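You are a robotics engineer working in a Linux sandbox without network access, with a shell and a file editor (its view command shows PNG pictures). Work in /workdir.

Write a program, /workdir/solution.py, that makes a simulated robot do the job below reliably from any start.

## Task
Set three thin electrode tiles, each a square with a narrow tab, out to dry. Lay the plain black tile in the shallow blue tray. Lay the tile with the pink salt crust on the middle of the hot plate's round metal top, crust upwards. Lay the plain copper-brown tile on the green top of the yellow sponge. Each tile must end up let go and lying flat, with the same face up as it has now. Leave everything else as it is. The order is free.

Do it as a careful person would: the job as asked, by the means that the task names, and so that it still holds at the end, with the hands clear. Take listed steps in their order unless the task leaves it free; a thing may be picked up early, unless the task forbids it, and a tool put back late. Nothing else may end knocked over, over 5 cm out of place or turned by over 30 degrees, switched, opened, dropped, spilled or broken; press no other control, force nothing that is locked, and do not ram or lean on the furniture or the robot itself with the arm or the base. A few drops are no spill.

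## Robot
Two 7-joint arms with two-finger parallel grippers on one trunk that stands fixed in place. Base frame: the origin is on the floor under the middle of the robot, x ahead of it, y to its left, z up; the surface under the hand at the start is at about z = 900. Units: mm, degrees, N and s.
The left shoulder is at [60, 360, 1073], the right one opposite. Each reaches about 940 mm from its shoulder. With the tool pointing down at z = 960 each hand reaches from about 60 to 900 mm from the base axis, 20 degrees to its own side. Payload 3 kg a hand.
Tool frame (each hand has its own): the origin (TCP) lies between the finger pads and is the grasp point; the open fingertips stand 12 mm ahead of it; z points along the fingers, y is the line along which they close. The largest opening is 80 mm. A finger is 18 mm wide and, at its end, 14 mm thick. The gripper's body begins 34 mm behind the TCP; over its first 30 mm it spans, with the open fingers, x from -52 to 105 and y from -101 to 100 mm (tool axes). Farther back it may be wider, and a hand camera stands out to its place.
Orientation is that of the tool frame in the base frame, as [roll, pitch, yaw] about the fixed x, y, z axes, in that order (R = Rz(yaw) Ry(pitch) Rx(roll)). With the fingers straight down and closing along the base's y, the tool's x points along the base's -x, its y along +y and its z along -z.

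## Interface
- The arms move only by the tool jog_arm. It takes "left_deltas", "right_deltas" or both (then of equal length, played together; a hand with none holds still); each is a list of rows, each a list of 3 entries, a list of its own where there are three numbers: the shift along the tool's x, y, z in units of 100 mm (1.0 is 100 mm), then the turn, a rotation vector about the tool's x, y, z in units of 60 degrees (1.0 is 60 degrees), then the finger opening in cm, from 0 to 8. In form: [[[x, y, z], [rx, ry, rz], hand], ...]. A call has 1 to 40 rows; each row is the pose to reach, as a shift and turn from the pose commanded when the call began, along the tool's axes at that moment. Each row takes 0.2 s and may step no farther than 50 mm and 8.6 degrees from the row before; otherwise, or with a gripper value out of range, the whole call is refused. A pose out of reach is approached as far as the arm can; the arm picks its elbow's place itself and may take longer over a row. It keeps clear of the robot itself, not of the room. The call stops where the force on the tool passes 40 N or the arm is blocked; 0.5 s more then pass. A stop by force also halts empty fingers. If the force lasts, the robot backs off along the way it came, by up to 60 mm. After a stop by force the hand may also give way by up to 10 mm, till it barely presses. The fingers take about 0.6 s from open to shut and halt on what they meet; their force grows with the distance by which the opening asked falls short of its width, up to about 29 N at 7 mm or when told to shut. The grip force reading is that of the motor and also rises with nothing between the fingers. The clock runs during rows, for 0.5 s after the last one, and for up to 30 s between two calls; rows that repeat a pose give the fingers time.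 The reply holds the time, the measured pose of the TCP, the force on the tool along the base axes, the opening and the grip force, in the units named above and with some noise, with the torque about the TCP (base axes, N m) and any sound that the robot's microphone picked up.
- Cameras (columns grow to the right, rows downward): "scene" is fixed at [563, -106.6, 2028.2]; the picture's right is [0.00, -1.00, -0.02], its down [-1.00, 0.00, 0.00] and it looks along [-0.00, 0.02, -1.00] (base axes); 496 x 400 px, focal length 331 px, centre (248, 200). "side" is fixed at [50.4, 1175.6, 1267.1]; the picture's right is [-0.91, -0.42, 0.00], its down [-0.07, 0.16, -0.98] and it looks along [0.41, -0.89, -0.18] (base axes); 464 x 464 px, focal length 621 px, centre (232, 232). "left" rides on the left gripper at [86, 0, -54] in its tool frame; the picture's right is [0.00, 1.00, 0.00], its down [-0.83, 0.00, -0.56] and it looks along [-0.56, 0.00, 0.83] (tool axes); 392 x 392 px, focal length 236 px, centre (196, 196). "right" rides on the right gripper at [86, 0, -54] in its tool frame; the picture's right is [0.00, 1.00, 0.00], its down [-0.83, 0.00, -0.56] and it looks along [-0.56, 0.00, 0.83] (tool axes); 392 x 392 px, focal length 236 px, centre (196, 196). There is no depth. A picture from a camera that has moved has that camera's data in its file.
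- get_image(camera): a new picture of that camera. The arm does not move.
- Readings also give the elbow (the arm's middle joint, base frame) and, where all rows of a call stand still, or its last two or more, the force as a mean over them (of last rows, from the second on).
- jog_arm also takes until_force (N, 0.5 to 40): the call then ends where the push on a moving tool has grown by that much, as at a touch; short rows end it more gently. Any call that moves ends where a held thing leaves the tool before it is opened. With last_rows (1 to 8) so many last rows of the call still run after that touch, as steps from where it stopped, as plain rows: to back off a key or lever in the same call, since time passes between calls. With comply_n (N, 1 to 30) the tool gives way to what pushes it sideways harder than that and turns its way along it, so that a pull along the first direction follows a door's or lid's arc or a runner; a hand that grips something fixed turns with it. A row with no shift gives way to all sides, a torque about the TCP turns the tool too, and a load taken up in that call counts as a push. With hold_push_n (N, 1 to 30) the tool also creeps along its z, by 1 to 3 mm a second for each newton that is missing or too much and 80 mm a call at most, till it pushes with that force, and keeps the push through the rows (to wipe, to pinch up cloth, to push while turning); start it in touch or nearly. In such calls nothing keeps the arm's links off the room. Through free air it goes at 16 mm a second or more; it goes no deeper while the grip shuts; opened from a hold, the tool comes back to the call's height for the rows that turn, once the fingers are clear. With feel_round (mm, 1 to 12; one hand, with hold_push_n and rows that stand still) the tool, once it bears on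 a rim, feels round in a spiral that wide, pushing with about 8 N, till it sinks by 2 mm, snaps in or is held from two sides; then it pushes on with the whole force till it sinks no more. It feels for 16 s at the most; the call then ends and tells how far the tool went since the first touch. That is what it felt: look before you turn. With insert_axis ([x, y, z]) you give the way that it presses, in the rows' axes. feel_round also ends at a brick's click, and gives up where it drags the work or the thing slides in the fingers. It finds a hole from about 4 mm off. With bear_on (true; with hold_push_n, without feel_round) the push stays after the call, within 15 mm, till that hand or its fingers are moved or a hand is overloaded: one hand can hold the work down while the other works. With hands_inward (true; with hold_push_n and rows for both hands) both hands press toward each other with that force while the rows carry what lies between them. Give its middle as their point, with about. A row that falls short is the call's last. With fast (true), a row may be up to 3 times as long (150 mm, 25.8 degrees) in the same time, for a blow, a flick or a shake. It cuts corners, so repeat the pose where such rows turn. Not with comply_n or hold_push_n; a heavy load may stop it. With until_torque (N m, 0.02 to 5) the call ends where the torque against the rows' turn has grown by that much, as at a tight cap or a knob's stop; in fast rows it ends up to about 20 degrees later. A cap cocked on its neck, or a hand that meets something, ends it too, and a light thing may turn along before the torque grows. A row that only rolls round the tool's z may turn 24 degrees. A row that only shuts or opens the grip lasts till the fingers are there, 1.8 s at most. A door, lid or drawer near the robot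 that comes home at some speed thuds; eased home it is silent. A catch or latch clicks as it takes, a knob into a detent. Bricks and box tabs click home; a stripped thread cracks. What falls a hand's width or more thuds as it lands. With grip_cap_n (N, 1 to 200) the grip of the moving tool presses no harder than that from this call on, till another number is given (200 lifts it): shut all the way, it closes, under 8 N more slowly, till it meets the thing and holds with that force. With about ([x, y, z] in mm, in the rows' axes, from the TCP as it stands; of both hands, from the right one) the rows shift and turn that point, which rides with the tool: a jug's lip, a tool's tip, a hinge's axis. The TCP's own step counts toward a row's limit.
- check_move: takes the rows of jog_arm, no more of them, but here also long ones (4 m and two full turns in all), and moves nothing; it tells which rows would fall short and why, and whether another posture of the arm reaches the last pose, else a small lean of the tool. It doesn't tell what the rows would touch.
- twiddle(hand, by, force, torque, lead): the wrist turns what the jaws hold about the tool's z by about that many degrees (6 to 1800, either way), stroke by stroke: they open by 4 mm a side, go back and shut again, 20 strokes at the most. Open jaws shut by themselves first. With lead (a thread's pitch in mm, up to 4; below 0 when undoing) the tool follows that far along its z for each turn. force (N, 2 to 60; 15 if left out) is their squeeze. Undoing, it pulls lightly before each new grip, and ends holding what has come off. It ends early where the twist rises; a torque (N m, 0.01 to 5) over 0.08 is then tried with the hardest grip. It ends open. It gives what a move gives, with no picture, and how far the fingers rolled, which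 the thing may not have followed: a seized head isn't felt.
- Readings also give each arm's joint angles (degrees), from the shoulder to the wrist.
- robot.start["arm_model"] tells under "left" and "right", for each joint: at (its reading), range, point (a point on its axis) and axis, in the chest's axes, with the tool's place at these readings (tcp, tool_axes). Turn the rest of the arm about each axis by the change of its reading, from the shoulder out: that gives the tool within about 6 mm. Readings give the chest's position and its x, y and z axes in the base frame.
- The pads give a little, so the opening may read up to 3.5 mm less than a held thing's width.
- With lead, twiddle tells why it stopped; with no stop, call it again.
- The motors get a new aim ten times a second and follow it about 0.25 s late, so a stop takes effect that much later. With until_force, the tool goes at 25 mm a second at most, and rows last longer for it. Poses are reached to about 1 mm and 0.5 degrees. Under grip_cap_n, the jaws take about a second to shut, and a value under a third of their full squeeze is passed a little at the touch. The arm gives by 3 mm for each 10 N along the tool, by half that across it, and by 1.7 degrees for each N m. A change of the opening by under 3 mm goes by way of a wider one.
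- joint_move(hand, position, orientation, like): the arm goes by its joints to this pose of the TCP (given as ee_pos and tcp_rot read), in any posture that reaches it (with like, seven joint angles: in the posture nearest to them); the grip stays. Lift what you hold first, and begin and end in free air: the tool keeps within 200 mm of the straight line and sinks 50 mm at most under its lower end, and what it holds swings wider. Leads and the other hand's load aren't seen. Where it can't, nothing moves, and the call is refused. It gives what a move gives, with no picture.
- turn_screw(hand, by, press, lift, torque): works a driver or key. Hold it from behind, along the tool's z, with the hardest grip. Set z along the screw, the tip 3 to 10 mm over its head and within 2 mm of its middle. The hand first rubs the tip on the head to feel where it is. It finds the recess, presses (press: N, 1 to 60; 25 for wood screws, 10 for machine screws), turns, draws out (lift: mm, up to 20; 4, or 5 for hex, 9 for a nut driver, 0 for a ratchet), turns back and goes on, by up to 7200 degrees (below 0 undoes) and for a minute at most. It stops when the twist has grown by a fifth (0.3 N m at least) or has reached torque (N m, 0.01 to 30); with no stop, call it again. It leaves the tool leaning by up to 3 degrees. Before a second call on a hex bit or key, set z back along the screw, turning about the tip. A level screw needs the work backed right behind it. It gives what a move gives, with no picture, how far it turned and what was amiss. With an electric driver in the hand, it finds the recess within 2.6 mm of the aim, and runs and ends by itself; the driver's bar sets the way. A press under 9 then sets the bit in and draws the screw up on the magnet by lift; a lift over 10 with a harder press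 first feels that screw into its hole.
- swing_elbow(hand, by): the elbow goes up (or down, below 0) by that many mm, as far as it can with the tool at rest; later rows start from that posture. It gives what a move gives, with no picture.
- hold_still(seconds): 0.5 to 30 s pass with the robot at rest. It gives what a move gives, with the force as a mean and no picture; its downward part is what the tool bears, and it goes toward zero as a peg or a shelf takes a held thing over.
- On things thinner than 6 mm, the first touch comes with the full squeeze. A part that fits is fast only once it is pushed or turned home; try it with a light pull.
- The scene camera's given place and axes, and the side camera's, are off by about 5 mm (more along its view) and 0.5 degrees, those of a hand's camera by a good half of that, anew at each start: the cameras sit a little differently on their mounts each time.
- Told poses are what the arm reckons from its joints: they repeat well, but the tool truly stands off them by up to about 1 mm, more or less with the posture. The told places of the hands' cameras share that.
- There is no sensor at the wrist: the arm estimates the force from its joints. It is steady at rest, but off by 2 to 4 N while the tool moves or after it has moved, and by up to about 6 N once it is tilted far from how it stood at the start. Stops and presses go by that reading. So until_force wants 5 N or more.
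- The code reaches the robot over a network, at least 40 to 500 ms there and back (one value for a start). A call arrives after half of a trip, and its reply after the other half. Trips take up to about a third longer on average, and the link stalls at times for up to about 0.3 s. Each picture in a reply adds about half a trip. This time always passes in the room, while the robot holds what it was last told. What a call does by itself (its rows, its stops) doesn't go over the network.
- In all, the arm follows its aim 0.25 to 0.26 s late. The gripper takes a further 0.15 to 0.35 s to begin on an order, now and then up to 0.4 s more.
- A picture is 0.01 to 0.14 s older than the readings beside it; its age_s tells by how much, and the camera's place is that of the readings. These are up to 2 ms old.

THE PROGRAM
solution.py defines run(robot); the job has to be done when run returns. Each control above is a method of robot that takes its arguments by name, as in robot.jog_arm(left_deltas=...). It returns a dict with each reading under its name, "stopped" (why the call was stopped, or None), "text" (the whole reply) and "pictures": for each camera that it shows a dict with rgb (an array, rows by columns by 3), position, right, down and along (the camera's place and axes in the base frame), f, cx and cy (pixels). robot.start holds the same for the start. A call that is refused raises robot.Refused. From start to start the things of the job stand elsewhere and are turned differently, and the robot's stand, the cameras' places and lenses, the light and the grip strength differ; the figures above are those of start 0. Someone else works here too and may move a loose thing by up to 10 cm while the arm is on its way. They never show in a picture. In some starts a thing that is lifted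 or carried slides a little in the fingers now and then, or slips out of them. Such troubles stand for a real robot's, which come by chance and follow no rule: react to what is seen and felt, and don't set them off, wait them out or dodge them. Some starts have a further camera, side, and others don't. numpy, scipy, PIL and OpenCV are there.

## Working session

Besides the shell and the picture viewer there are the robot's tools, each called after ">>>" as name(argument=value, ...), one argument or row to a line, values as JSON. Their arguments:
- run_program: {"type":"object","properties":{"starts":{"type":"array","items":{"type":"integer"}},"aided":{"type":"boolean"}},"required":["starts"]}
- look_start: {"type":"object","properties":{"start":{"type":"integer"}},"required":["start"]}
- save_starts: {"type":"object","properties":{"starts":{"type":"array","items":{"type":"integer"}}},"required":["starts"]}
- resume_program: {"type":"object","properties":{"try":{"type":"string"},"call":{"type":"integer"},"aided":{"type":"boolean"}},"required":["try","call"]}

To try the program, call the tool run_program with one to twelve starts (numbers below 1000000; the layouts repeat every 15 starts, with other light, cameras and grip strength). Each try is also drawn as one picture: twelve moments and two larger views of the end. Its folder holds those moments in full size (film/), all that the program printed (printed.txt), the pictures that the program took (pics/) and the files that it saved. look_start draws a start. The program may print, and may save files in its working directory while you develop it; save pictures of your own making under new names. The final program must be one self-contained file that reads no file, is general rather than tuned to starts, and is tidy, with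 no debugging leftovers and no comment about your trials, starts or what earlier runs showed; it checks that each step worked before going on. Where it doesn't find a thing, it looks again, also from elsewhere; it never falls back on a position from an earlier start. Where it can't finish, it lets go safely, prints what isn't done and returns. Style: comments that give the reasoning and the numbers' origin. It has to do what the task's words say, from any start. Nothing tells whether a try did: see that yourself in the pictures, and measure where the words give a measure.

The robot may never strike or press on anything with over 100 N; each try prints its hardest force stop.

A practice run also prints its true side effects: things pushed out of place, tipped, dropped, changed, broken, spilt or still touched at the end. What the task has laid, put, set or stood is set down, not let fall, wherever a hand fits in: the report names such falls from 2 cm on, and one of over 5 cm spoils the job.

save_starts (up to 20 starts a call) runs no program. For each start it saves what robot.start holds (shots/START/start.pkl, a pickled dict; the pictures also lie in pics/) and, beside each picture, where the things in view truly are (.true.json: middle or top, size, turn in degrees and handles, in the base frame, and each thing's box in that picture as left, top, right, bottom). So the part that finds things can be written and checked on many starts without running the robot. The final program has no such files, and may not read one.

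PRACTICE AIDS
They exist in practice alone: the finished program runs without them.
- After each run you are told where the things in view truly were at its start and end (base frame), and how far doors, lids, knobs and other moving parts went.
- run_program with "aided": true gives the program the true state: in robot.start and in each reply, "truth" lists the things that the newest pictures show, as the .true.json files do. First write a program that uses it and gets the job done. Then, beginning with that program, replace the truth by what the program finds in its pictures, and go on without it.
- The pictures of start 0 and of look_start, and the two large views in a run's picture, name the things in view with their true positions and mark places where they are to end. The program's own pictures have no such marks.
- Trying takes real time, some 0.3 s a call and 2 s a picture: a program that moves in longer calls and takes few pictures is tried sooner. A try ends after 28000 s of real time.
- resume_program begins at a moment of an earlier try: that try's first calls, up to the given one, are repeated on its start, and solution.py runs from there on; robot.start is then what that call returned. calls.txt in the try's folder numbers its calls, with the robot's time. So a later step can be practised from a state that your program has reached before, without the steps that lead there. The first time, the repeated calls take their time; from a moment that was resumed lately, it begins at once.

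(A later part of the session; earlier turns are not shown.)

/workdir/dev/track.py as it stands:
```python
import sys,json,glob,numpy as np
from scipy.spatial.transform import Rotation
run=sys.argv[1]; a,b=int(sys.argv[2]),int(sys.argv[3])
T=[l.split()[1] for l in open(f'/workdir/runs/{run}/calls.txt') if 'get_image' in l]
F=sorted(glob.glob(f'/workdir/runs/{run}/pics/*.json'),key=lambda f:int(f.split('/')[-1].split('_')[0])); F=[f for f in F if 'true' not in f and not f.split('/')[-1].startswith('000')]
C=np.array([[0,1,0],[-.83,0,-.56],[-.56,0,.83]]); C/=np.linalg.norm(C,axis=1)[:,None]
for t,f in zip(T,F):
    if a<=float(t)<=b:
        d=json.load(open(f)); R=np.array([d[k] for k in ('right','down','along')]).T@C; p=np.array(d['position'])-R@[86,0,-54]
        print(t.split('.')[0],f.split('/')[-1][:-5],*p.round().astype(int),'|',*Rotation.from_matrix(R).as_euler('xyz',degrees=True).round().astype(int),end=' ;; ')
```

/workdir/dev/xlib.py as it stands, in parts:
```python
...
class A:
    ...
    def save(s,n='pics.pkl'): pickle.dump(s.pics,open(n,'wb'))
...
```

>>> run_program(
  starts=[106,70,71,72,77],
)

```text
start 106: the program ran to its end; ended at 1324 s after 469 calls; force stops 0; side effects: none; picture: runs/034_start106/film.png
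truly, at the start (base frame, mm): graphite electrode middle [861.0, -142.0, 901.0], turned 164.0 degrees; parts tray middle [280.0, 220.0, 911.0], turned -23.0 degrees; salt-crusted titanium electrode middle [527.0, 88.0, 900.0], turned -98.0 degrees; hot plate top [580.0, 400.0, 980.0], turned -90.0 degrees; copper electrode middle [255.0, -199.0, 900.0], turned 72.0 degrees; sponge middle [345.0, -361.0, 916.0]; meter probe middle [585.0, -324.0, 985.0], turned -90.0 degrees; dial middle [700.0, -245.0, 948.0], turned to 0.0 degrees (shut 0.0, open 355.0); red screw cap middle [500.0, -250.0, 971.0], turned -90.0 degrees; white screw cap middle [490.0, -308.0, 971.0], turned -90.0 degrees; kitchen timer middle [700.0, -245.0, 917.0], turned -90.0 degrees; yellow screw cap middle [505.0, -175.0, 971.0], turned -90.0 degrees; blue bottle cap middle [760.0, 100.0, 1040.0], turned -175.0 degrees; red buffer jar middle [500.0, -250.0, 937.0], turned -90.0 degrees; probe cord middle [764.0, -314.0, 937.0]; meter power key middle [545.0, -375.0, 934.0], slid to -0.0 (shut 0.0, open 2.0)
truly, at the end (base frame, mm): graphite electrode middle [280.0, 220.0, 905.0], turned 67.0 degrees; parts tray middle [280.0, 220.0, 911.0], turned -23.0 degrees; salt-crusted titanium electrode middle [574.0, 404.0, 980.0], turned -91.0 degrees; hot plate top [580.0, 400.0, 980.0], turned -90.0 degrees; copper electrode middle [352.0, -359.0, 933.0], turned 109.0 degrees; sponge middle [345.0, -361.0, 916.0]; green test lead middle [436.0, -767.0, 1095.0]; pump direction switch middle [313.0, -895.0, 1039.0], turned to 0.0 degrees (shut -25.0, open 25.0); tube clamp lever middle [274.0, -885.0, 1010.0], turned to -0.0 degrees (shut 0.0, open 70.0); green banana plug middle [527.0, -602.0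, 1025.0], turned -90.0 degrees; yellow banana plug middle [545.0, -640.0, 1025.0], turned -90.0 degrees; counter zero key middle [500.0, -642.0, 983.0], slid to -0.0 (shut 0.0, open 2.0); current knob middle [491.0, -630.0, 936.0], turned to 0.0 degrees (shut 0.0, open 270.0); bath time knob middle [466.0, 575.0, 926.0], turned to 0.0 degrees (shut 0.0, open 270.0); yellow test lead middle [490.0, -927.0, 1087.0]; peristaltic pump middle [364.0, -920.0, 982.0], turned -73.0 degrees
truly, parts that move: dial turns from 0 (shut) to 355 (open) degrees: 0 at the start, 0 to 0 on the way, 0 at the end; meter power key slides from 0 (shut) to 2 (open) mm: -0 at the start, -0 to -0 on the way, -0 at the end; heat knob turns from 0 (shut) to 270 (open) degrees: 0 at the start, 0 to 0 on the way, 0 at the end; bath time knob turns from 0 (shut) to 270 (open) degrees: 0 at the start, 0 to 0 on the way, 0 at the end; counter zero key slides from 0 (shut) to 2 (open) mm: -0 at the start, -0 to -0 on the way, -0 at the end; current knob turns from 0 (shut) to 270 (open) degrees: 0 at the start, 0 to 0 on the way, 0 at the end; bath start key slides from 0 (shut) to 2 (open) mm: -0 at the start, -0 to -0 on the way, -0 at the end; bench scale tare button slides from 0 (shut) to 2 (open) mm: -0 at the start, -0 to -0 on the way, -0 at the end

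start 70: the program ran to its end; ended at 709 s after 343 calls; force stops 0; side effects: none; picture: runs/034_start70/film.png
truly, at the start (base frame, mm): graphite electrode middle [762.0, 54.0, 901.0], turned -78.0 degrees; parts tray middle [365.0, 344.0, 911.0], turned -81.0 degrees; salt-crusted titanium electrode middle [627.0, 137.0, 900.0], turned -98.0 degrees; hot plate top [680.0, 450.0, 980.0], turned -90.0 degrees; copper electrode middle [362.0, 123.0, 900.0], turned 98.0 degrees; sponge middle [359.0, -310.0, 916.0]; yellow screw cap middle [605.0, -125.0, 971.0], turned -90.0 degrees; thumb nut middle [595.0, -30.0, 933.0], turned -90.0 degrees; red screw cap middle [600.0, -200.0, 971.0], turned -90.0 degrees; yellow buffer jar middle [605.0, -125.0, 937.0], turned -90.0 degrees; thumb nut middle [595.0, 50.0, 933.0], turned -90.0 degrees; red buffer jar middle [600.0, -200.0, 937.0], turned -90.0 degrees; white screw cap middle [590.0, -258.0, 971.0], turned -90.0 degrees; stained titanium electrode middle [616.0, 10.0, 922.0], turned -90.0 degrees; cell window frame middle [635.0, 10.0, 924.0], turned -90.0 degrees; thumb nut middle [675.0, -30.0, 933.0], turned -90.0 degrees
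truly, at the end (base frame, mm): graphite electrode middle [367.0, 343.0, 905.0], turned 9.0 degrees; parts tray middle [365.0, 345.0, 911.0], turned -81.0 degrees; salt-crusted titanium electrode middle [671.0, 454.0, 980.0], turned -99.0 degrees; hot plate top [680.0, 450.0, 980.0], turned -90.0 degrees; copper electrode middle [367.0, -309.0, 933.0], turned 81.0 degrees; sponge middle [359.0, -310.0, 916.0]; green test lead middle [536.0, -717.0, 1095.0]; tube clamp lever middle [374.0, -835.0, 1010.0], turned to -0.0 degrees (shut 0.0, open 70.0); flow cell middle [400.0, -947.0, 1143.0], turned -90.0 degrees; pump track shoe middle [384.0, -895.0, 995.0], slid to -0.0 (shut 0.0, open 6.0); pump speed knob middle [438.0, -916.0, 1041.0], turned to 135.0 degrees (shut 0.0, open 270.0); pump rotor middle [387.0, -894.0, 962.0], turned to 0.0 degrees (shut 0.0, open 360.0); peristaltic pump middle [464.0, -870.0, 982.0], turned -73.0 degrees
truly, parts that move: heat knob turns from 0 (shut) to 270 (open) degrees: 0 at the start, 0 to 0 on the way, 0 at the end; bench scale tare button slides from 0 (shut) to 2 (open) mm: -0 at the start, -0 to -0 on the way, -0 at the end; bath time knob turns from 0 (shut) to 270 (open) degrees: 0 at the start, 0 to 0 on the way, 0 at the end; bath start key slides from 0 (shut) to 2 (open) mm: -0 at the start, -0 to -0 on the way, -0 at the end; current knob turns from 0 (shut) to 270 (open) degrees: 0 at the start, 0 to 0 on the way, 0 at the end; calibration key slides from 0 (shut) to 2 (open) mm: -0 at the start, -0 to -0 on the way, -0 at the end; meter power key slides from 0 (shut) to 2 (open) mm: -0 at the start, -0 to -0 on the way, -0 at the end; supply power switch turns from -12 (shut) to 12 (open) degrees: -12 at the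 start, -12 to -12 on the way, -12 at the end

start 71: the program ran to its end; ended at 875 s after 413 calls; force stops 0; side effects: none; picture: runs/034_start71/film.png
truly, at the start (base frame, mm): graphite electrode middle [754.0, -3.0, 901.0], turned 170.0 degrees; parts tray middle [514.0, 125.0, 911.0], turned 81.0 degrees; salt-crusted titanium electrode middle [627.0, 137.0, 900.0], turned -98.0 degrees; hot plate top [680.0, 450.0, 980.0], turned -90.0 degrees; copper electrode middle [485.0, -242.0, 900.0], turned 154.0 degrees; sponge middle [531.0, -429.0, 916.0]; red screw cap middle [600.0, -200.0, 971.0], turned -90.0 degrees; white screw cap middle [590.0, -258.0, 971.0], turned -90.0 degrees; yellow screw cap middle [605.0, -125.0, 971.0], turned -90.0 degrees; meter probe middle [685.0, -274.0, 985.0], turned -90.0 degrees; red buffer jar middle [600.0, -200.0, 937.0], turned -90.0 degrees; sample jar middle [590.0, -258.0, 937.0], turned -90.0 degrees; yellow buffer jar middle [605.0, -125.0, 937.0], turned -90.0 degrees; meter power key middle [645.0, -325.0, 934.0], slid to -0.0 (shut 0.0, open 2.0); thumb nut middle [595.0, -30.0, 933.0], turned -90.0 degrees; calibration key middle [645.0, -375.0, 934.0], slid to -0.0 (shut 0.0, open 2.0)
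truly, at the end (base frame, mm): graphite electrode middle [516.0, 123.0, 905.0], turned 171.0 degrees; parts tray middle [515.0, 123.0, 911.0], turned 81.0 degrees; salt-crusted titanium electrode middle [672.0, 446.0, 980.0], turned -60.0 degrees; hot plate top [680.0, 450.0, 980.0], turned -90.0 degrees; copper electrode middle [526.0, -424.0, 933.0], turned -139.0 degrees; sponge middle [531.0, -429.0, 916.0]; green test lead middle [536.0, -717.0, 1095.0]; tube clamp lever middle [374.0, -835.0, 1010.0], turned to -0.0 degrees (shut 0.0, open 70.0); flow cell middle [400.0, -947.0, 1143.0], turned -90.0 degrees; pump track shoe middle [384.0, -895.0, 995.0], slid to -0.0 (shut 0.0, open 6.0); pump speed knob middle [438.0, -916.0, 1041.0], turned to 135.0 degrees (shut 0.0, open 270.0); pump rotor middle [387.0, -894.0, 962.0], turned to 0.0 degrees (shut 0.0, open 360.0); peristaltic pump middle [464.0, -870.0, 982.0], turned -73.0 degrees
truly, parts that move: meter power key slides from 0 (shut) to 2 (open) mm: -0 at the start, -0 to -0 on the way, -0 at the end; calibration key slides from 0 (shut) to 2 (open) mm: -0 at the start, -0 to -0 on the way, -0 at the end; bench scale tare button slides from 0 (shut) to 2 (open) mm: -0 at the start, -0 to -0 on the way, -0 at the end; heat knob turns from 0 (shut) to 270 (open) degrees: 0 at the start, 0 to 0 on the way, 0 at the end; bath time knob turns from 0 (shut) to 270 (open) degrees: 0 at the start, 0 to 0 on the way, 0 at the end; top bench drawers bench drawer slides from 0 (shut) to 475 (open) mm: 0 at the start, 0 to 0 on the way, 0 at the end; bath start key slides from 0 (shut) to 2 (open) mm: -0 at the start, -0 to -0 on the way, -0 at the end; supply power switch turns from -12 (shut) to 12 (open)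 degrees: -12 at the start, -12 to -12 on the way, -12 at the end

start 72: the program ran to its end; ended at 777 s after 348 calls; force stops 0; side effects: none; picture: runs/034_start72/film.png
truly, at the start (base frame, mm): graphite electrode middle [784.0, -60.0, 901.0], turned 122.0 degrees; parts tray middle [501.0, 183.0, 911.0], turned 109.0 degrees; salt-crusted titanium electrode middle [627.0, 37.0, 900.0], turned -98.0 degrees; hot plate top [680.0, 350.0, 980.0], turned -90.0 degrees; copper electrode middle [485.0, -281.0, 900.0], turned 150.0 degrees; sponge middle [352.0, -363.0, 916.0]; heat knob middle [576.0, 310.0, 932.0], turned to 0.0 degrees (shut 0.0, open 270.0); yellow screw cap middle [605.0, -225.0, 971.0], turned -90.0 degrees; red screw cap middle [600.0, -300.0, 971.0], turned -90.0 degrees; bench scale tare button middle [611.0, 126.0, 919.0], slid to -0.0 (shut 0.0, open 2.0); hot plate middle [673.0, 350.0, 940.0], turned -90.0 degrees; bench scale middle [685.0, 175.0, 909.0], turned -90.0 degrees; white screw cap middle [590.0, -358.0, 971.0], turned -90.0 degrees; yellow buffer jar middle [605.0, -225.0, 937.0], turned -90.0 degrees; red buffer jar middle [600.0, -300.0, 937.0], turned -90.0 degrees; meter probe middle [685.0, -374.0, 985.0], turned -90.0 degrees
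truly, at the end (base frame, mm): graphite electrode middle [502.0, 184.0, 905.0], turned -160.0 degrees; parts tray middle [501.0, 183.0, 911.0], turned 109.0 degrees; salt-crusted titanium electrode middle [671.0, 352.0, 980.0], turned -92.0 degrees; hot plate top [680.0, 350.0, 980.0], turned -90.0 degrees; copper electrode middle [361.0, -360.0, 933.0], turned 110.0 degrees; sponge middle [352.0, -363.0, 916.0]; green test lead middle [536.0, -817.0, 1095.0]; tube clamp lever middle [374.0, -935.0, 1010.0], turned to -0.0 degrees (shut 0.0, open 70.0); green banana plug middle [627.0, -652.0, 1025.0], turned -90.0 degrees
truly, parts that move: heat knob turns from 0 (shut) to 270 (open) degrees: 0 at the start, 0 to 0 on the way, 0 at the end; bench scale tare button slides from 0 (shut) to 2 (open) mm: -0 at the start, -0 to -0 on the way, -0 at the end; bath time knob turns from 0 (shut) to 270 (open) degrees: 0 at the start, 0 to 0 on the way, 0 at the end; top bench drawers bench drawer slides from 0 (shut) to 475 (open) mm: 0 at the start, 0 to 0 on the way, 0 at the end; bath start key slides from 0 (shut) to 2 (open) mm: -0 at the start, -0 to -0 on the way, -0 at the end; meter power key slides from 0 (shut) to 2 (open) mm: -0 at the start, -0 to -0 on the way, -0 at the end; calibration key slides from 0 (shut) to 2 (open) mm: -0 at the start, -0 to -0 on the way, -0 at the end; supply power switch turns from -12 (shut) to 12 (open) degrees: -12 at the start, -12 to -12 on the way, -12 at the end

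start 77: the program ran to its end; ended at 717 s after 335 calls; force stops 0; side effects: none; picture: runs/034_start77/film.png
truly, at the start (base frame, mm): graphite electrode middle [772.0, 45.0, 901.0], turned 92.0 degrees; parts tray middle [434.0, 264.0, 911.0], turned -116.0 degrees; salt-crusted titanium electrode middle [627.0, 138.0, 900.0], turned -98.0 degrees; hot plate top [680.0, 450.0, 980.0], turned -90.0 degrees; copper electrode middle [415.0, -92.0, 900.0], turned -23.0 degrees; sponge middle [409.0, -379.0, 916.0]; red screw cap middle [600.0, -200.0, 971.0], turned -90.0 degrees; yellow screw cap middle [605.0, -125.0, 971.0], turned -90.0 degrees; meter probe middle [685.0, -274.0, 985.0], turned -90.0 degrees; white screw cap middle [590.0, -258.0, 971.0], turned -90.0 degrees; red buffer jar middle [600.0, -200.0, 937.0], turned -90.0 degrees; yellow buffer jar middle [605.0, -125.0, 937.0], turned -90.0 degrees; sample jar middle [590.0, -258.0, 937.0], turned -90.0 degrees; meter power key middle [645.0, -325.0, 934.0], slid to -0.0 (shut 0.0, open 2.0); dial middle [800.0, -195.0, 948.0], turned to 0.0 degrees (shut 0.0, open 355.0); thumb nut middle [595.0, -30.0, 933.0], turned -90.0 degrees
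truly, at the end (base frame, mm): graphite electrode middle [433.0, 264.0, 905.0], turned 153.0 degrees; parts tray middle [434.0, 264.0, 911.0], turned -116.0 degrees; salt-crusted titanium electrode middle [671.0, 446.0, 980.0], turned -65.0 degrees; hot plate top [680.0, 450.0, 980.0], turned -90.0 degrees; copper electrode middle [403.0, -372.0, 933.0], turned -152.0 degrees; sponge middle [409.0, -379.0, 916.0]; green test lead middle [536.0, -717.0, 1095.0]; tube clamp lever middle [374.0, -835.0, 1010.0], turned to -0.0 degrees (shut 0.0, open 70.0); flow cell middle [401.0, -947.0, 1143.0], turned -90.0 degrees; pump track shoe middle [384.0, -895.0, 995.0], slid to -0.0 (shut 0.0, open 6.0); pump speed knob middle [438.0, -916.0, 1041.0], turned to 135.0 degrees (shut 0.0, open 270.0); pump rotor middle [387.0, -894.0, 962.0], turned to 0.0 degrees (shut 0.0, open 360.0); peristaltic pump middle [464.0, -870.0, 982.0], turned -73.0 degrees
truly, parts that move: meter power key slides from 0 (shut) to 2 (open) mm: -0 at the start, -0 to -0 on the way, -0 at the end; dial turns from 0 (shut) to 355 (open) degrees: 0 at the start, 0 to 0 on the way, 0 at the end; bench scale tare button slides from 0 (shut) to 2 (open) mm: -0 at the start, -0 to -0 on the way, -0 at the end; heat knob turns from 0 (shut) to 270 (open) degrees: 0 at the start, 0 to 0 on the way, 0 at the end; bath time knob turns from 0 (shut) to 270 (open) degrees: 0 at the start, 0 to 0 on the way, 0 at the end; bath start key slides from 0 (shut) to 2 (open) mm: -0 at the start, -0 to -0 on the way, -0 at the end; current knob turns from 0 (shut) to 270 (open) degrees: 0 at the start, 0 to 0 on the way, 0 at the end; calibration key slides from 0 (shut) to 2 (open) mm: -0 at the start, -0 to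 -0 on the way, -0 at the end
```

View /workdir/runs/034_start106/film.png

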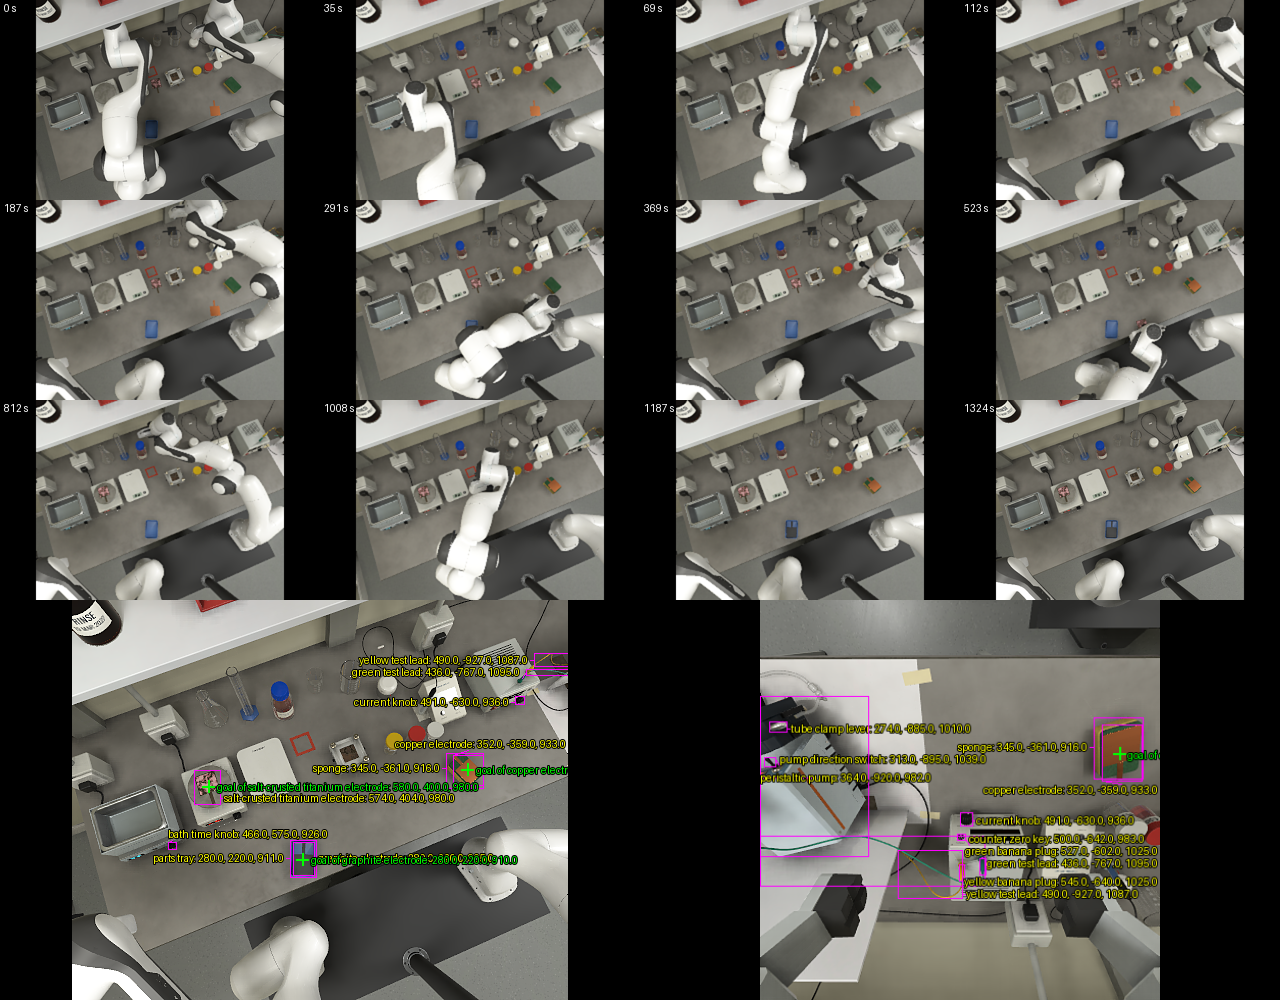

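>>> run_program(
  starts=[121,111,104,79,80],
)

```text
start 121: the program ran to its end; ended at 1253 s after 505 calls; force stops 1, the hardest at 40 N; side effects: none; picture: runs/035_start121/film.png
truly, at the start (base frame, mm): graphite electrode middle [861.0, -142.0, 901.0], turned 164.0 degrees; parts tray middle [280.0, 220.0, 911.0], turned -23.0 degrees; salt-crusted titanium electrode middle [527.0, 87.0, 900.0], turned -98.0 degrees; hot plate top [580.0, 400.0, 980.0], turned -90.0 degrees; copper electrode middle [255.0, -199.0, 900.0], turned 71.0 degrees; sponge middle [345.0, -361.0, 916.0]; red screw cap middle [500.0, -250.0, 971.0], turned -90.0 degrees; white screw cap middle [490.0, -308.0, 971.0], turned -90.0 degrees; yellow screw cap middle [505.0, -175.0, 971.0], turned -90.0 degrees; bench scale tare button middle [511.0, 176.0, 919.0], slid to -0.0 (shut 0.0, open 2.0); bench scale middle [585.0, 225.0, 909.0], turned -90.0 degrees; meter probe middle [585.0, -324.0, 985.0], turned -90.0 degrees; red buffer jar middle [500.0, -250.0, 937.0], turned -90.0 degrees; sample jar middle [490.0, -308.0, 937.0], turned -90.0 degrees; heat knob middle [476.0, 360.0, 932.0], turned to 0.0 degrees (shut 0.0, open 270.0); yellow buffer jar middle [505.0, -175.0, 937.0], turned -90.0 degrees
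truly, at the end (base frame, mm): graphite electrode middle [282.0, 220.0, 905.0], turned 67.0 degrees; parts tray middle [280.0, 220.0, 911.0], turned -23.0 degrees; salt-crusted titanium electrode middle [573.0, 403.0, 980.0], turned -90.0 degrees; hot plate top [580.0, 400.0, 980.0], turned -90.0 degrees; copper electrode middle [347.0, -370.0, 933.0], turned 19.0 degrees; sponge middle [345.0, -361.0, 916.0]; green test lead middle [436.0, -767.0, 1095.0]; pump direction switch middle [313.0, -895.0, 1039.0], turned to 0.0 degrees (shut -25.0, open 25.0); tube clamp lever middle [274.0, -885.0, 1010.0], turned to -0.0 degrees (shut 0.0, open 70.0); green banana plug middle [527.0, -602.0, 1025.0], turned -90.0 degrees; yellow banana plug middle [545.0, -640.0, 1025.0], turned -90.0 degrees; counter zero key middle [500.0, -642.0, 983.0], slid to -0.0 (shut 0.0, open 2.0); flow cell middle [300.0, -997.0, 1143.0], turned -90.0 degrees; current knob middle [491.0, -630.0, 936.0], turned to 0.0 degrees (shut 0.0, open 270.0); yellow test lead middle [489.0, -927.0, 1087.0]; bath time knob middle [466.0, 575.0, 926.0], turned to 0.0 degrees (shut 0.0, open 270.0)
truly, parts that move: bench scale tare button slides from 0 (shut) to 2 (open) mm: -0 at the start, -0 to -0 on the way, -0 at the end; heat knob turns from 0 (shut) to 270 (open) degrees: 0 at the start, 0 to 0 on the way, 0 at the end; bath time knob turns from 0 (shut) to 270 (open) degrees: 0 at the start, 0 to 0 on the way, 0 at the end; current knob turns from 0 (shut) to 270 (open) degrees: 0 at the start, 0 to 0 on the way, 0 at the end; bath start key slides from 0 (shut) to 2 (open) mm: -0 at the start, -0 to -0 on the way, -0 at the end; calibration key slides from 0 (shut) to 2 (open) mm: -0 at the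 start, -0 to -0 on the way, -0 at the end; meter power key slides from 0 (shut) to 2 (open) mm: -0 at the start, -0 to -0 on the way, -0 at the end; supply power switch turns from -12 (shut) to 12 (open) degrees: -12 at the start, -12 to -12 on the way, -12 at the end

start 111: the program ran to its end; ended at 1274 s after 611 calls; force stops 0; side effects: none; picture: runs/035_start111/film.png
truly, at the start (base frame, mm): graphite electrode middle [907.0, -99.0, 901.0], turned 29.0 degrees; parts tray middle [271.0, -14.0, 911.0], turned -5.0 degrees; salt-crusted titanium electrode middle [527.0, -12.0, 900.0], turned -98.0 degrees; hot plate top [580.0, 300.0, 980.0], turned -90.0 degrees; copper electrode middle [277.0, -227.0, 900.0], turned -161.0 degrees; sponge middle [347.0, -387.0, 916.0]; blue bottle cap middle [760.0, 0.0, 1040.0], turned -175.0 degrees; meter probe middle [585.0, -424.0, 985.0], turned -90.0 degrees; red screw cap middle [500.0, -350.0, 971.0], turned -90.0 degrees; measuring cylinder middle [800.0, 110.0, 1025.0], turned -90.0 degrees; white screw cap middle [490.0, -408.0, 971.0], turned -90.0 degrees; yellow screw cap middle [505.0, -275.0, 971.0], turned -90.0 degrees; bench scale middle [585.0, 125.0, 909.0], turned -90.0 degrees; electrolyte stock bottle middle [760.0, 0.0, 972.0], turned -175.0 degrees; bench scale tare button middle [511.0, 76.0, 919.0], slid to -0.0 (shut 0.0, open 2.0); red buffer jar middle [500.0, -350.0, 937.0], turned -90.0 degrees
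truly, at the end (base frame, mm): graphite electrode middle [270.0, -15.0, 905.0], turned 86.0 degrees; parts tray middle [270.0, -14.0, 911.0], turned -4.0 degrees; salt-crusted titanium electrode middle [569.0, 301.0, 980.0], turned -90.0 degrees; hot plate top [580.0, 300.0, 980.0], turned -90.0 degrees; copper electrode middle [351.0, -394.0, 933.0], turned 35.0 degrees; sponge middle [347.0, -387.0, 916.0]; green test lead middle [436.0, -867.0, 1095.0]; green banana plug middle [527.0, -702.0, 1025.0], turned -90.0 degrees; yellow banana plug middle [545.0, -740.0, 1025.0], turned -90.0 degrees; counter zero key middle [500.0, -742.0, 983.0], slid to -0.0 (shut 0.0, open 2.0); supply power switch middle [498.0, -638.0, 935.0], turned to -12.0 degrees (shut -12.0, open 12.0); current knob middle [491.0, -730.0, 936.0], turned to 0.0 degrees (shut 0.0, open 270.0); bath time knob middle [466.0, 475.0, 926.0], turned to 0.0 degrees (shut 0.0, open 270.0); white screw cap middle [490.0, -408.0, 971.0], turned -90.0 degrees
truly, parts that move: bench scale tare button slides from 0 (shut) to 2 (open) mm: -0 at the start, -0 to -0 on the way, -0 at the end; heat knob turns from 0 (shut) to 270 (open) degrees: 0 at the start, 0 to 0 on the way, 0 at the end; bath time knob turns from 0 (shut) to 270 (open) degrees: 0 at the start, 0 to 0 on the way, 0 at the end; bath start key slides from 0 (shut) to 2 (open) mm: -0 at the start, -0 to -0 on the way, -0 at the end; meter power key slides from 0 (shut) to 2 (open) mm: -0 at the start, -0 to -0 on the way, -0 at the end; calibration key slides from 0 (shut) to 2 (open) mm: -0 at the start, -0 to -0 on the way, -0 at the end; supply power switch turns from -12 (shut) to 12 (open) degrees: -12 at the start, -12 to -12 on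 the way, -12 at the end; dial turns from 0 (shut) to 355 (open) degrees: 0 at the start, 0 to 0 on the way, 0 at the end

start 104: the program ran to its end; ended at 1081 s after 443 calls; force stops 2, the hardest at 40 N; side effects: none; picture: runs/035_start104/film.png
truly, at the start (base frame, mm): graphite electrode middle [880.0, 182.0, 901.0], turned -58.0 degrees; parts tray middle [393.0, 215.0, 911.0], turned -127.0 degrees; salt-crusted titanium electrode middle [527.0, 188.0, 900.0], turned -98.0 degrees; hot plate top [580.0, 500.0, 980.0], turned -90.0 degrees; copper electrode middle [388.0, -47.0, 900.0], turned 82.0 degrees; sponge middle [315.0, -313.0, 916.0]; dial middle [700.0, -145.0, 948.0], turned to 0.0 degrees (shut 0.0, open 355.0); yellow screw cap middle [505.0, -75.0, 971.0], turned -90.0 degrees; meter probe middle [585.0, -224.0, 985.0], turned -90.0 degrees; large beaker middle [770.0, -40.0, 947.0], turned -90.0 degrees; thumb nut middle [575.0, 20.0, 933.0], turned -90.0 degrees; kitchen timer middle [700.0, -145.0, 917.0], turned -90.0 degrees; red screw cap middle [500.0, -150.0, 971.0], turned -90.0 degrees; yellow buffer jar middle [505.0, -75.0, 937.0], turned -90.0 degrees; heat knob middle [476.0, 460.0, 932.0], turned to 0.0 degrees (shut 0.0, open 270.0); hot plate middle [573.0, 500.0, 940.0], turned -90.0 degrees
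truly, at the end (base frame, mm): graphite electrode middle [397.0, 213.0, 905.0], turned 143.0 degrees; parts tray middle [395.0, 212.0, 911.0], turned -127.0 degrees; salt-crusted titanium electrode middle [575.0, 491.0, 980.0], turned -38.0 degrees; hot plate top [580.0, 500.0, 980.0], turned -90.0 degrees; copper electrode middle [311.0, -306.0, 933.0], turned -145.0 degrees; sponge middle [315.0, -313.0, 916.0]; green test lead middle [436.0, -667.0, 1095.0]; pump direction switch middle [313.0, -795.0, 1039.0], turned to 0.0 degrees (shut -25.0, open 25.0); flow cell middle [301.0, -897.0, 1143.0], turned -90.0 degrees; tube clamp lever middle [274.0, -785.0, 1010.0], turned to -0.0 degrees (shut 0.0, open 70.0); pump speed knob middle [338.0, -866.0, 1041.0], turned to 135.0 degrees (shut 0.0, open 270.0); yellow test lead middle [490.0, -827.0, 1087.0]; peristaltic pump middle [364.0, -820.0, 982.0], turned -73.0 degrees; green banana plug middle [527.0, -502.0, 1025.0], turned -90.0 degrees; yellow banana plug middle [545.0, -540.0, 1025.0], turned -90.0 degrees; counter zero key middle [500.0, -542.0, 983.0], slid to -0.0 (shut 0.0, open 2.0)
truly, parts that move: dial turns from 0 (shut) to 355 (open) degrees: 0 at the start, 0 to 0 on the way, 0 at the end; heat knob turns from 0 (shut) to 270 (open) degrees: 0 at the start, 0 to 0 on the way, 0 at the end; bench scale tare button slides from 0 (shut) to 2 (open) mm: -0 at the start, -0 to -0 on the way, -0 at the end; bath time knob turns from 0 (shut) to 270 (open) degrees: 0 at the start, 0 to 0 on the way, 0 at the end; bath start key slides from 0 (shut) to 2 (open) mm: -0 at the start, -0 to -0 on the way, -0 at the end; calibration key slides from 0 (shut) to 2 (open) mm: -0 at the start, -0 to -0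 on the way, -0 at the end; supply power switch turns from -12 (shut) to 12 (open) degrees: -12 at the start, -12 to -12 on the way, -12 at the end; output key slides from 0 (shut) to 2 (open) mm: -0 at the start, -0 to -0 on the way, -0 at the end

start 79: the program ran to its end; ended at 1083 s after 544 calls; force stops 0; side effects: sponge was pushed out of place; picture: runs/035_start79/film.png
truly, at the start (base frame, mm): graphite electrode middle [786.0, -95.0, 901.0], turned 5.0 degrees; parts tray middle [487.0, 396.0, 911.0], turned -99.0 degrees; salt-crusted titanium electrode middle [627.0, 87.0, 900.0], turned -98.0 degrees; hot plate top [680.0, 400.0, 980.0], turned -90.0 degrees; copper electrode middle [466.0, 48.0, 900.0], turned 5.0 degrees; sponge middle [438.0, -512.0, 916.0]; red screw cap middle [600.0, -250.0, 971.0], turned -90.0 degrees; yellow screw cap middle [605.0, -175.0, 971.0], turned -90.0 degrees; white screw cap middle [590.0, -308.0, 971.0], turned -90.0 degrees; red buffer jar middle [600.0, -250.0, 937.0], turned -90.0 degrees; yellow buffer jar middle [605.0, -175.0, 937.0], turned -90.0 degrees; meter probe middle [685.0, -324.0, 985.0], turned -90.0 degrees; sample jar middle [590.0, -308.0, 937.0], turned -90.0 degrees; heat knob middle [576.0, 360.0, 932.0], turned to 0.0 degrees (shut 0.0, open 270.0); thumb nut middle [595.0, -80.0, 933.0], turned -90.0 degrees; meter power key middle [645.0, -375.0, 934.0], slid to -0.0 (shut 0.0, open 2.0)
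truly, at the end (base frame, mm): graphite electrode middle [465.0, 394.0, 905.0], turned 177.0 degrees; parts tray middle [464.0, 396.0, 911.0], turned -93.0 degrees; salt-crusted titanium electrode middle [673.0, 399.0, 980.0], turned -89.0 degrees; hot plate top [680.0, 400.0, 980.0], turned -90.0 degrees; copper electrode middle [453.0, -466.0, 900.0], turned -170.0 degrees; sponge middle [405.0, -655.0, 916.0]; green test lead middle [536.0, -767.0, 1095.0]; tube clamp lever middle [374.0, -885.0, 1010.0], turned to -0.0 degrees (shut 0.0, open 70.0); pump direction switch middle [413.0, -895.0, 1039.0], turned to 0.0 degrees (shut -25.0, open 25.0); pump speed knob middle [438.0, -966.0, 1041.0], turned to 135.0 degrees (shut 0.0, open 270.0); green banana plug middle [627.0, -602.0, 1025.0], turned -90.0 degrees
truly, parts that move: heat knob turns from 0 (shut) to 270 (open) degrees: 0 at the start, 0 to 0 on the way, 0 at the end; meter power key slides from 0 (shut) to 2 (open) mm: -0 at the start, -0 to -0 on the way, -0 at the end; bench scale tare button slides from 0 (shut) to 2 (open) mm: -0 at the start, -0 to -0 on the way, -0 at the end; bath time knob turns from 0 (shut) to 270 (open) degrees: 0 at the start, 0 to 0 on the way, 0 at the end; top bench drawers bench drawer slides from 0 (shut) to 475 (open) mm: 0 at the start, 0 to 0 on the way, 0 at the end; bath start key slides from 0 (shut) to 2 (open) mm: -0 at the start, -0 to -0 on the way, -0 at the end; supply power switch turns from -12 (shut) to 12 (open) degrees: -12 at the start, -12 to -12 on the way, -12 at the end; output key slides from 0 (shut) to 2 (open) mm: -0 at the start, -0 to -0 on the way, -0 at the end
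Not done: laying the copper tile on the sponge; it could not be slid to the bench's edge.

start 80: the program ran to its end; ended at 742 s after 380 calls; force stops 0; side effects: none; picture: runs/035_start80/film.png
truly, at the start (base frame, mm): graphite electrode middle [798.0, -72.0, 901.0], turned -163.0 degrees; parts tray middle [492.0, 287.0, 911.0], turned -173.0 degrees; salt-crusted titanium electrode middle [677.0, 87.0, 900.0], turned -98.0 degrees; hot plate top [730.0, 400.0, 980.0], turned -90.0 degrees; copper electrode middle [422.0, -5.0, 900.0], turned -103.0 degrees; sponge middle [467.0, -444.0, 916.0]; red screw cap middle [650.0, -250.0, 971.0], turned -90.0 degrees; yellow screw cap middle [655.0, -175.0, 971.0], turned -90.0 degrees; white screw cap middle [640.0, -308.0, 971.0], turned -90.0 degrees; red buffer jar middle [650.0, -250.0, 937.0], turned -90.0 degrees; yellow buffer jar middle [655.0, -175.0, 937.0], turned -90.0 degrees; meter probe middle [735.0, -324.0, 985.0], turned -90.0 degrees; sample jar middle [640.0, -308.0, 937.0], turned -90.0 degrees; thumb nut middle [645.0, -80.0, 933.0], turned -90.0 degrees; meter power key middle [695.0, -375.0, 934.0], slid to -0.0 (shut 0.0, open 2.0); tube fitting middle [685.0, -90.0, 912.0], turned -90.0 degrees
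truly, at the end (base frame, mm): graphite electrode middle [489.0, 287.0, 905.0], turned -83.0 degrees; parts tray middle [492.0, 287.0, 911.0], turned -173.0 degrees; salt-crusted titanium electrode middle [722.0, 401.0, 980.0], turned -97.0 degrees; hot plate top [730.0, 400.0, 980.0], turned -90.0 degrees; copper electrode middle [465.0, -437.0, 933.0], turned -168.0 degrees; sponge middle [467.0, -444.0, 916.0]; green test lead middle [586.0, -767.0, 1095.0]; tube clamp lever middle [424.0, -885.0, 1010.0], turned to -0.0 degrees (shut 0.0, open 70.0); flow cell middle [450.0, -997.0, 1143.0], turned -90.0 degrees
truly, parts that move: meter power key slides from 0 (shut) to 2 (open) mm: -0 at the start, -0 to -0 on the way, -0 at the end; heat knob turns from 0 (shut) to 270 (open) degrees: 0 at the start, 0 to 0 on the way, 0 at the end; bench scale tare button slides from 0 (shut) to 2 (open) mm: -0 at the start, -0 to -0 on the way, -0 at the end; bath time knob turns from 0 (shut) to 270 (open) degrees: 0 at the start, 0 to 0 on the way, 0 at the end; top bench drawers bench drawer slides from 0 (shut) to 475 (open) mm: 0 at the start, 0 to 0 on the way, 0 at the end; bath start key slides from 0 (shut) to 2 (open) mm: -0 at the start, -0 to -0 on the way, -0 at the end; current knob turns from 0 (shut) to 270 (open) degrees: 0 at the start, 0 to 0 on the way, 0 at the end; supply power switch turns from -12 (shut) to 12 (open) degrees: -12 at the start, -12 to -12 on the way, -12 at the end
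```

View /workdir/runs/035_start79/film.png

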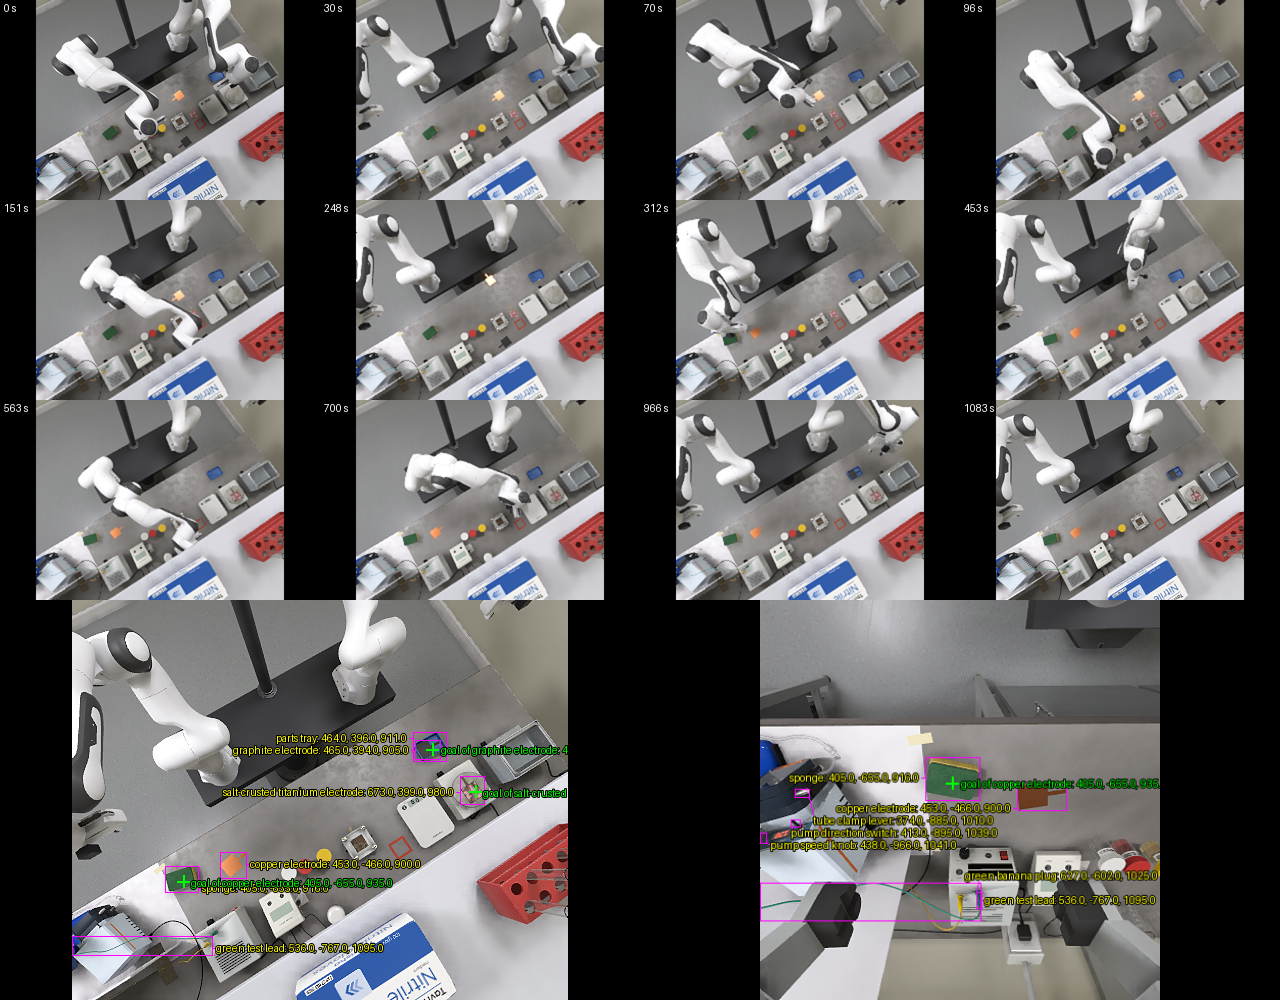

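```bash
cd /workdir; python dev/track.py 035_start79 190 620 | tr ';' '\n' | grep -v '^ *$' | tr '\n' ';'; echo;  awk '$2>225 && $2<420' runs/035_start79/calls.txt | awk '{printf "%s:%s:%s ",$1,$2,substr($4,1,3)}'
```

```text
224 143_left 466 64 943 | 180 0 142 ; 232 149_left 462 64 914 | 180 1 108 ; 235 151_left 428 66 914 | 180 0 78 ; 237 153_left 331 71 913 | -180 0 51 ; 239 155_left 328 72 940 | -179 0 51 ; 258 163_right 272 66 937 | 180 0 -174 ; 285 176_right 438 -516 955 | -180 0 99 ; 288 179_right 431 -467 990 | -180 0 99 ; 290 182_right 431 -477 1045 | -180 0 99 ; 292 185_right 435 -496 1155 | -180 0 99 ; 296 189_right 439 -517 959 | -180 0 99 ; 298 192_right 430 -468 990 | 180 0 99 ; 307 200_right 429 -516 1038 | 175 13 101 ; 311 203_right 399 -547 1031 | 163 19 152 ; 316 207_right 444 -552 1039 | 172 10 -128 ; 367 218_left 647 82 944 | 180 0 76 ; 374 222_left 534 91 914 | 180 0 77 ; 376 224_left 532 91 938 | -180 0 77 ; 386 227_left 553 88 944 | 180 1 111 ; 393 233_left 485 87 914 | 180 0 112 ; 395 235_left 483 87 940 | -180 0 112 ; 405 238_left 501 89 943 | 180 0 92 ; 413 244_left 420 87 914 | 180 0 93 ; 416 246_left 331 86 914 | 180 0 93 ; 418 248_left 329 87 940 | -180 0 93 ; 422 252_left 316 76 1007 | 171 -2 94 ; 427 255_left 402 53 1017 | -155 19 23 ; 430 259_left 474 -64 1111 | -158 23 -15 ; 443 263_left 366 84 943 | 180 0 52 ; 449 267_left 347 82 914 | 180 0 53 ; 451 269_left 332 81 914 | 180 0 53 ; 453 272_left 329 82 938 | -180 0 54 ; 462 276_left 276 86 936 | 180 0 176 ; 484 287_left 685 396 1007 | -180 1 -179 ; 496 296_left 679 403 1088 | -176 11 -172 ; 501 299_left 715 465 1093 | -164 25 107 ; 507 303_left 734 362 1074 | -156 19 16 ; 531 308_left 490 394 964 | 180 0 176 ; 533 311_left 489 394 963 | -180 0 175 ; 541 317_left 484 394 917 | 180 1 178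 ; 543 319_left 469 393 917 | -180 0 -178 ; 545 321_left 468 393 959 | -180 0 -178 ; 561 327_right 765 -80 944 | -180 -7 -175 ; 602 347_left 504 191 1001 | -161 15 157 ; 607 350_left 520 97 998 | 158 23 -126 ; 617 354_left 574 140 1006 | -159 24 34 ;
122:225.6:jog 123:226.6:jog 124:229.8:jog 125:232.2:jog 126:232.3:get 127:234.9:jog 128:235.0:get 129:237.6:jog 130:237.7:get 131:239.4:jog 132:239.6:get 133:241.0:che 134:247.8:jog 135:249.3:joi 136:249.6:che 137:254.0:jog 138:258.2:jog 139:258.3:get 140:260.1:jog 141:261.1:jog 142:262.1:jog 143:264.9:jog 144:268.7:jog 145:269.9:jog 146:271.1:jog 147:272.5:che 148:279.2:jog 149:285.8:jog 150:285.9:get 151:286.4:che 152:288.1:jog 153:288.2:get 154:288.7:che 155:290.3:jog 156:290.4:get 157:290.8:che 158:292.9:jog 159:292.9:get 160:293.6:che 161:296.3:jog 162:296.4:get 163:297.0:che 164:298.6:jog 165:298.7:get 166:299.2:che 167:301.2:jog 168:302.9:jog 169:304.5:jog 170:306.1:jog 171:306.2:che 172:307.8:jog 173:307.9:get 174:308.2:che 175:311.8:jog 176:311.9:get 177:312.2:che 178:316.8:jog 179:316.9:get 180:344.2:jog 181:345.0:jog 182:346.4:jog 183:347.2:jog 184:355.8:che 185:359.0:jog 186:359.3:che 187:366.9:jog 188:367.0:get 189:368.4:jog 190:371.7:jog 191:374.1:jog 192:374.2:get 193:376.0:jog 194:376.1:get 195:384.1:che 196:385.9:jog 197:386.0:get 198:387.3:jog 199:388.3:jog 200:391.5:jog 201:393.5:jog 202:393.6:get 203:395.4:jog 204:395.5:get 205:403.9:che 206:405.3:jog 207:405.4:get 208:406.8:jog 209:407.8:jog 210:411.1:jog 211:413.4:jog 212:413.6:get 213:416.3:jog 214:416.4:get 215:418.1:jog 216:418.2:get 
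```

```bash
cd /workdir; python - <<'E'
from PIL import Image
n=['163','176','179','182','185','189','192','200','203']
im=Image.new('RGB',(392*3,392*3))
for i,k in enumerate(n): im.paste(Image.open(f'runs/035_start79/pics/{k}_right.png'),(392*(i%3),392*(i//3)))
im.save('/tmp/a.png')
E
```

```text
(no output)
```

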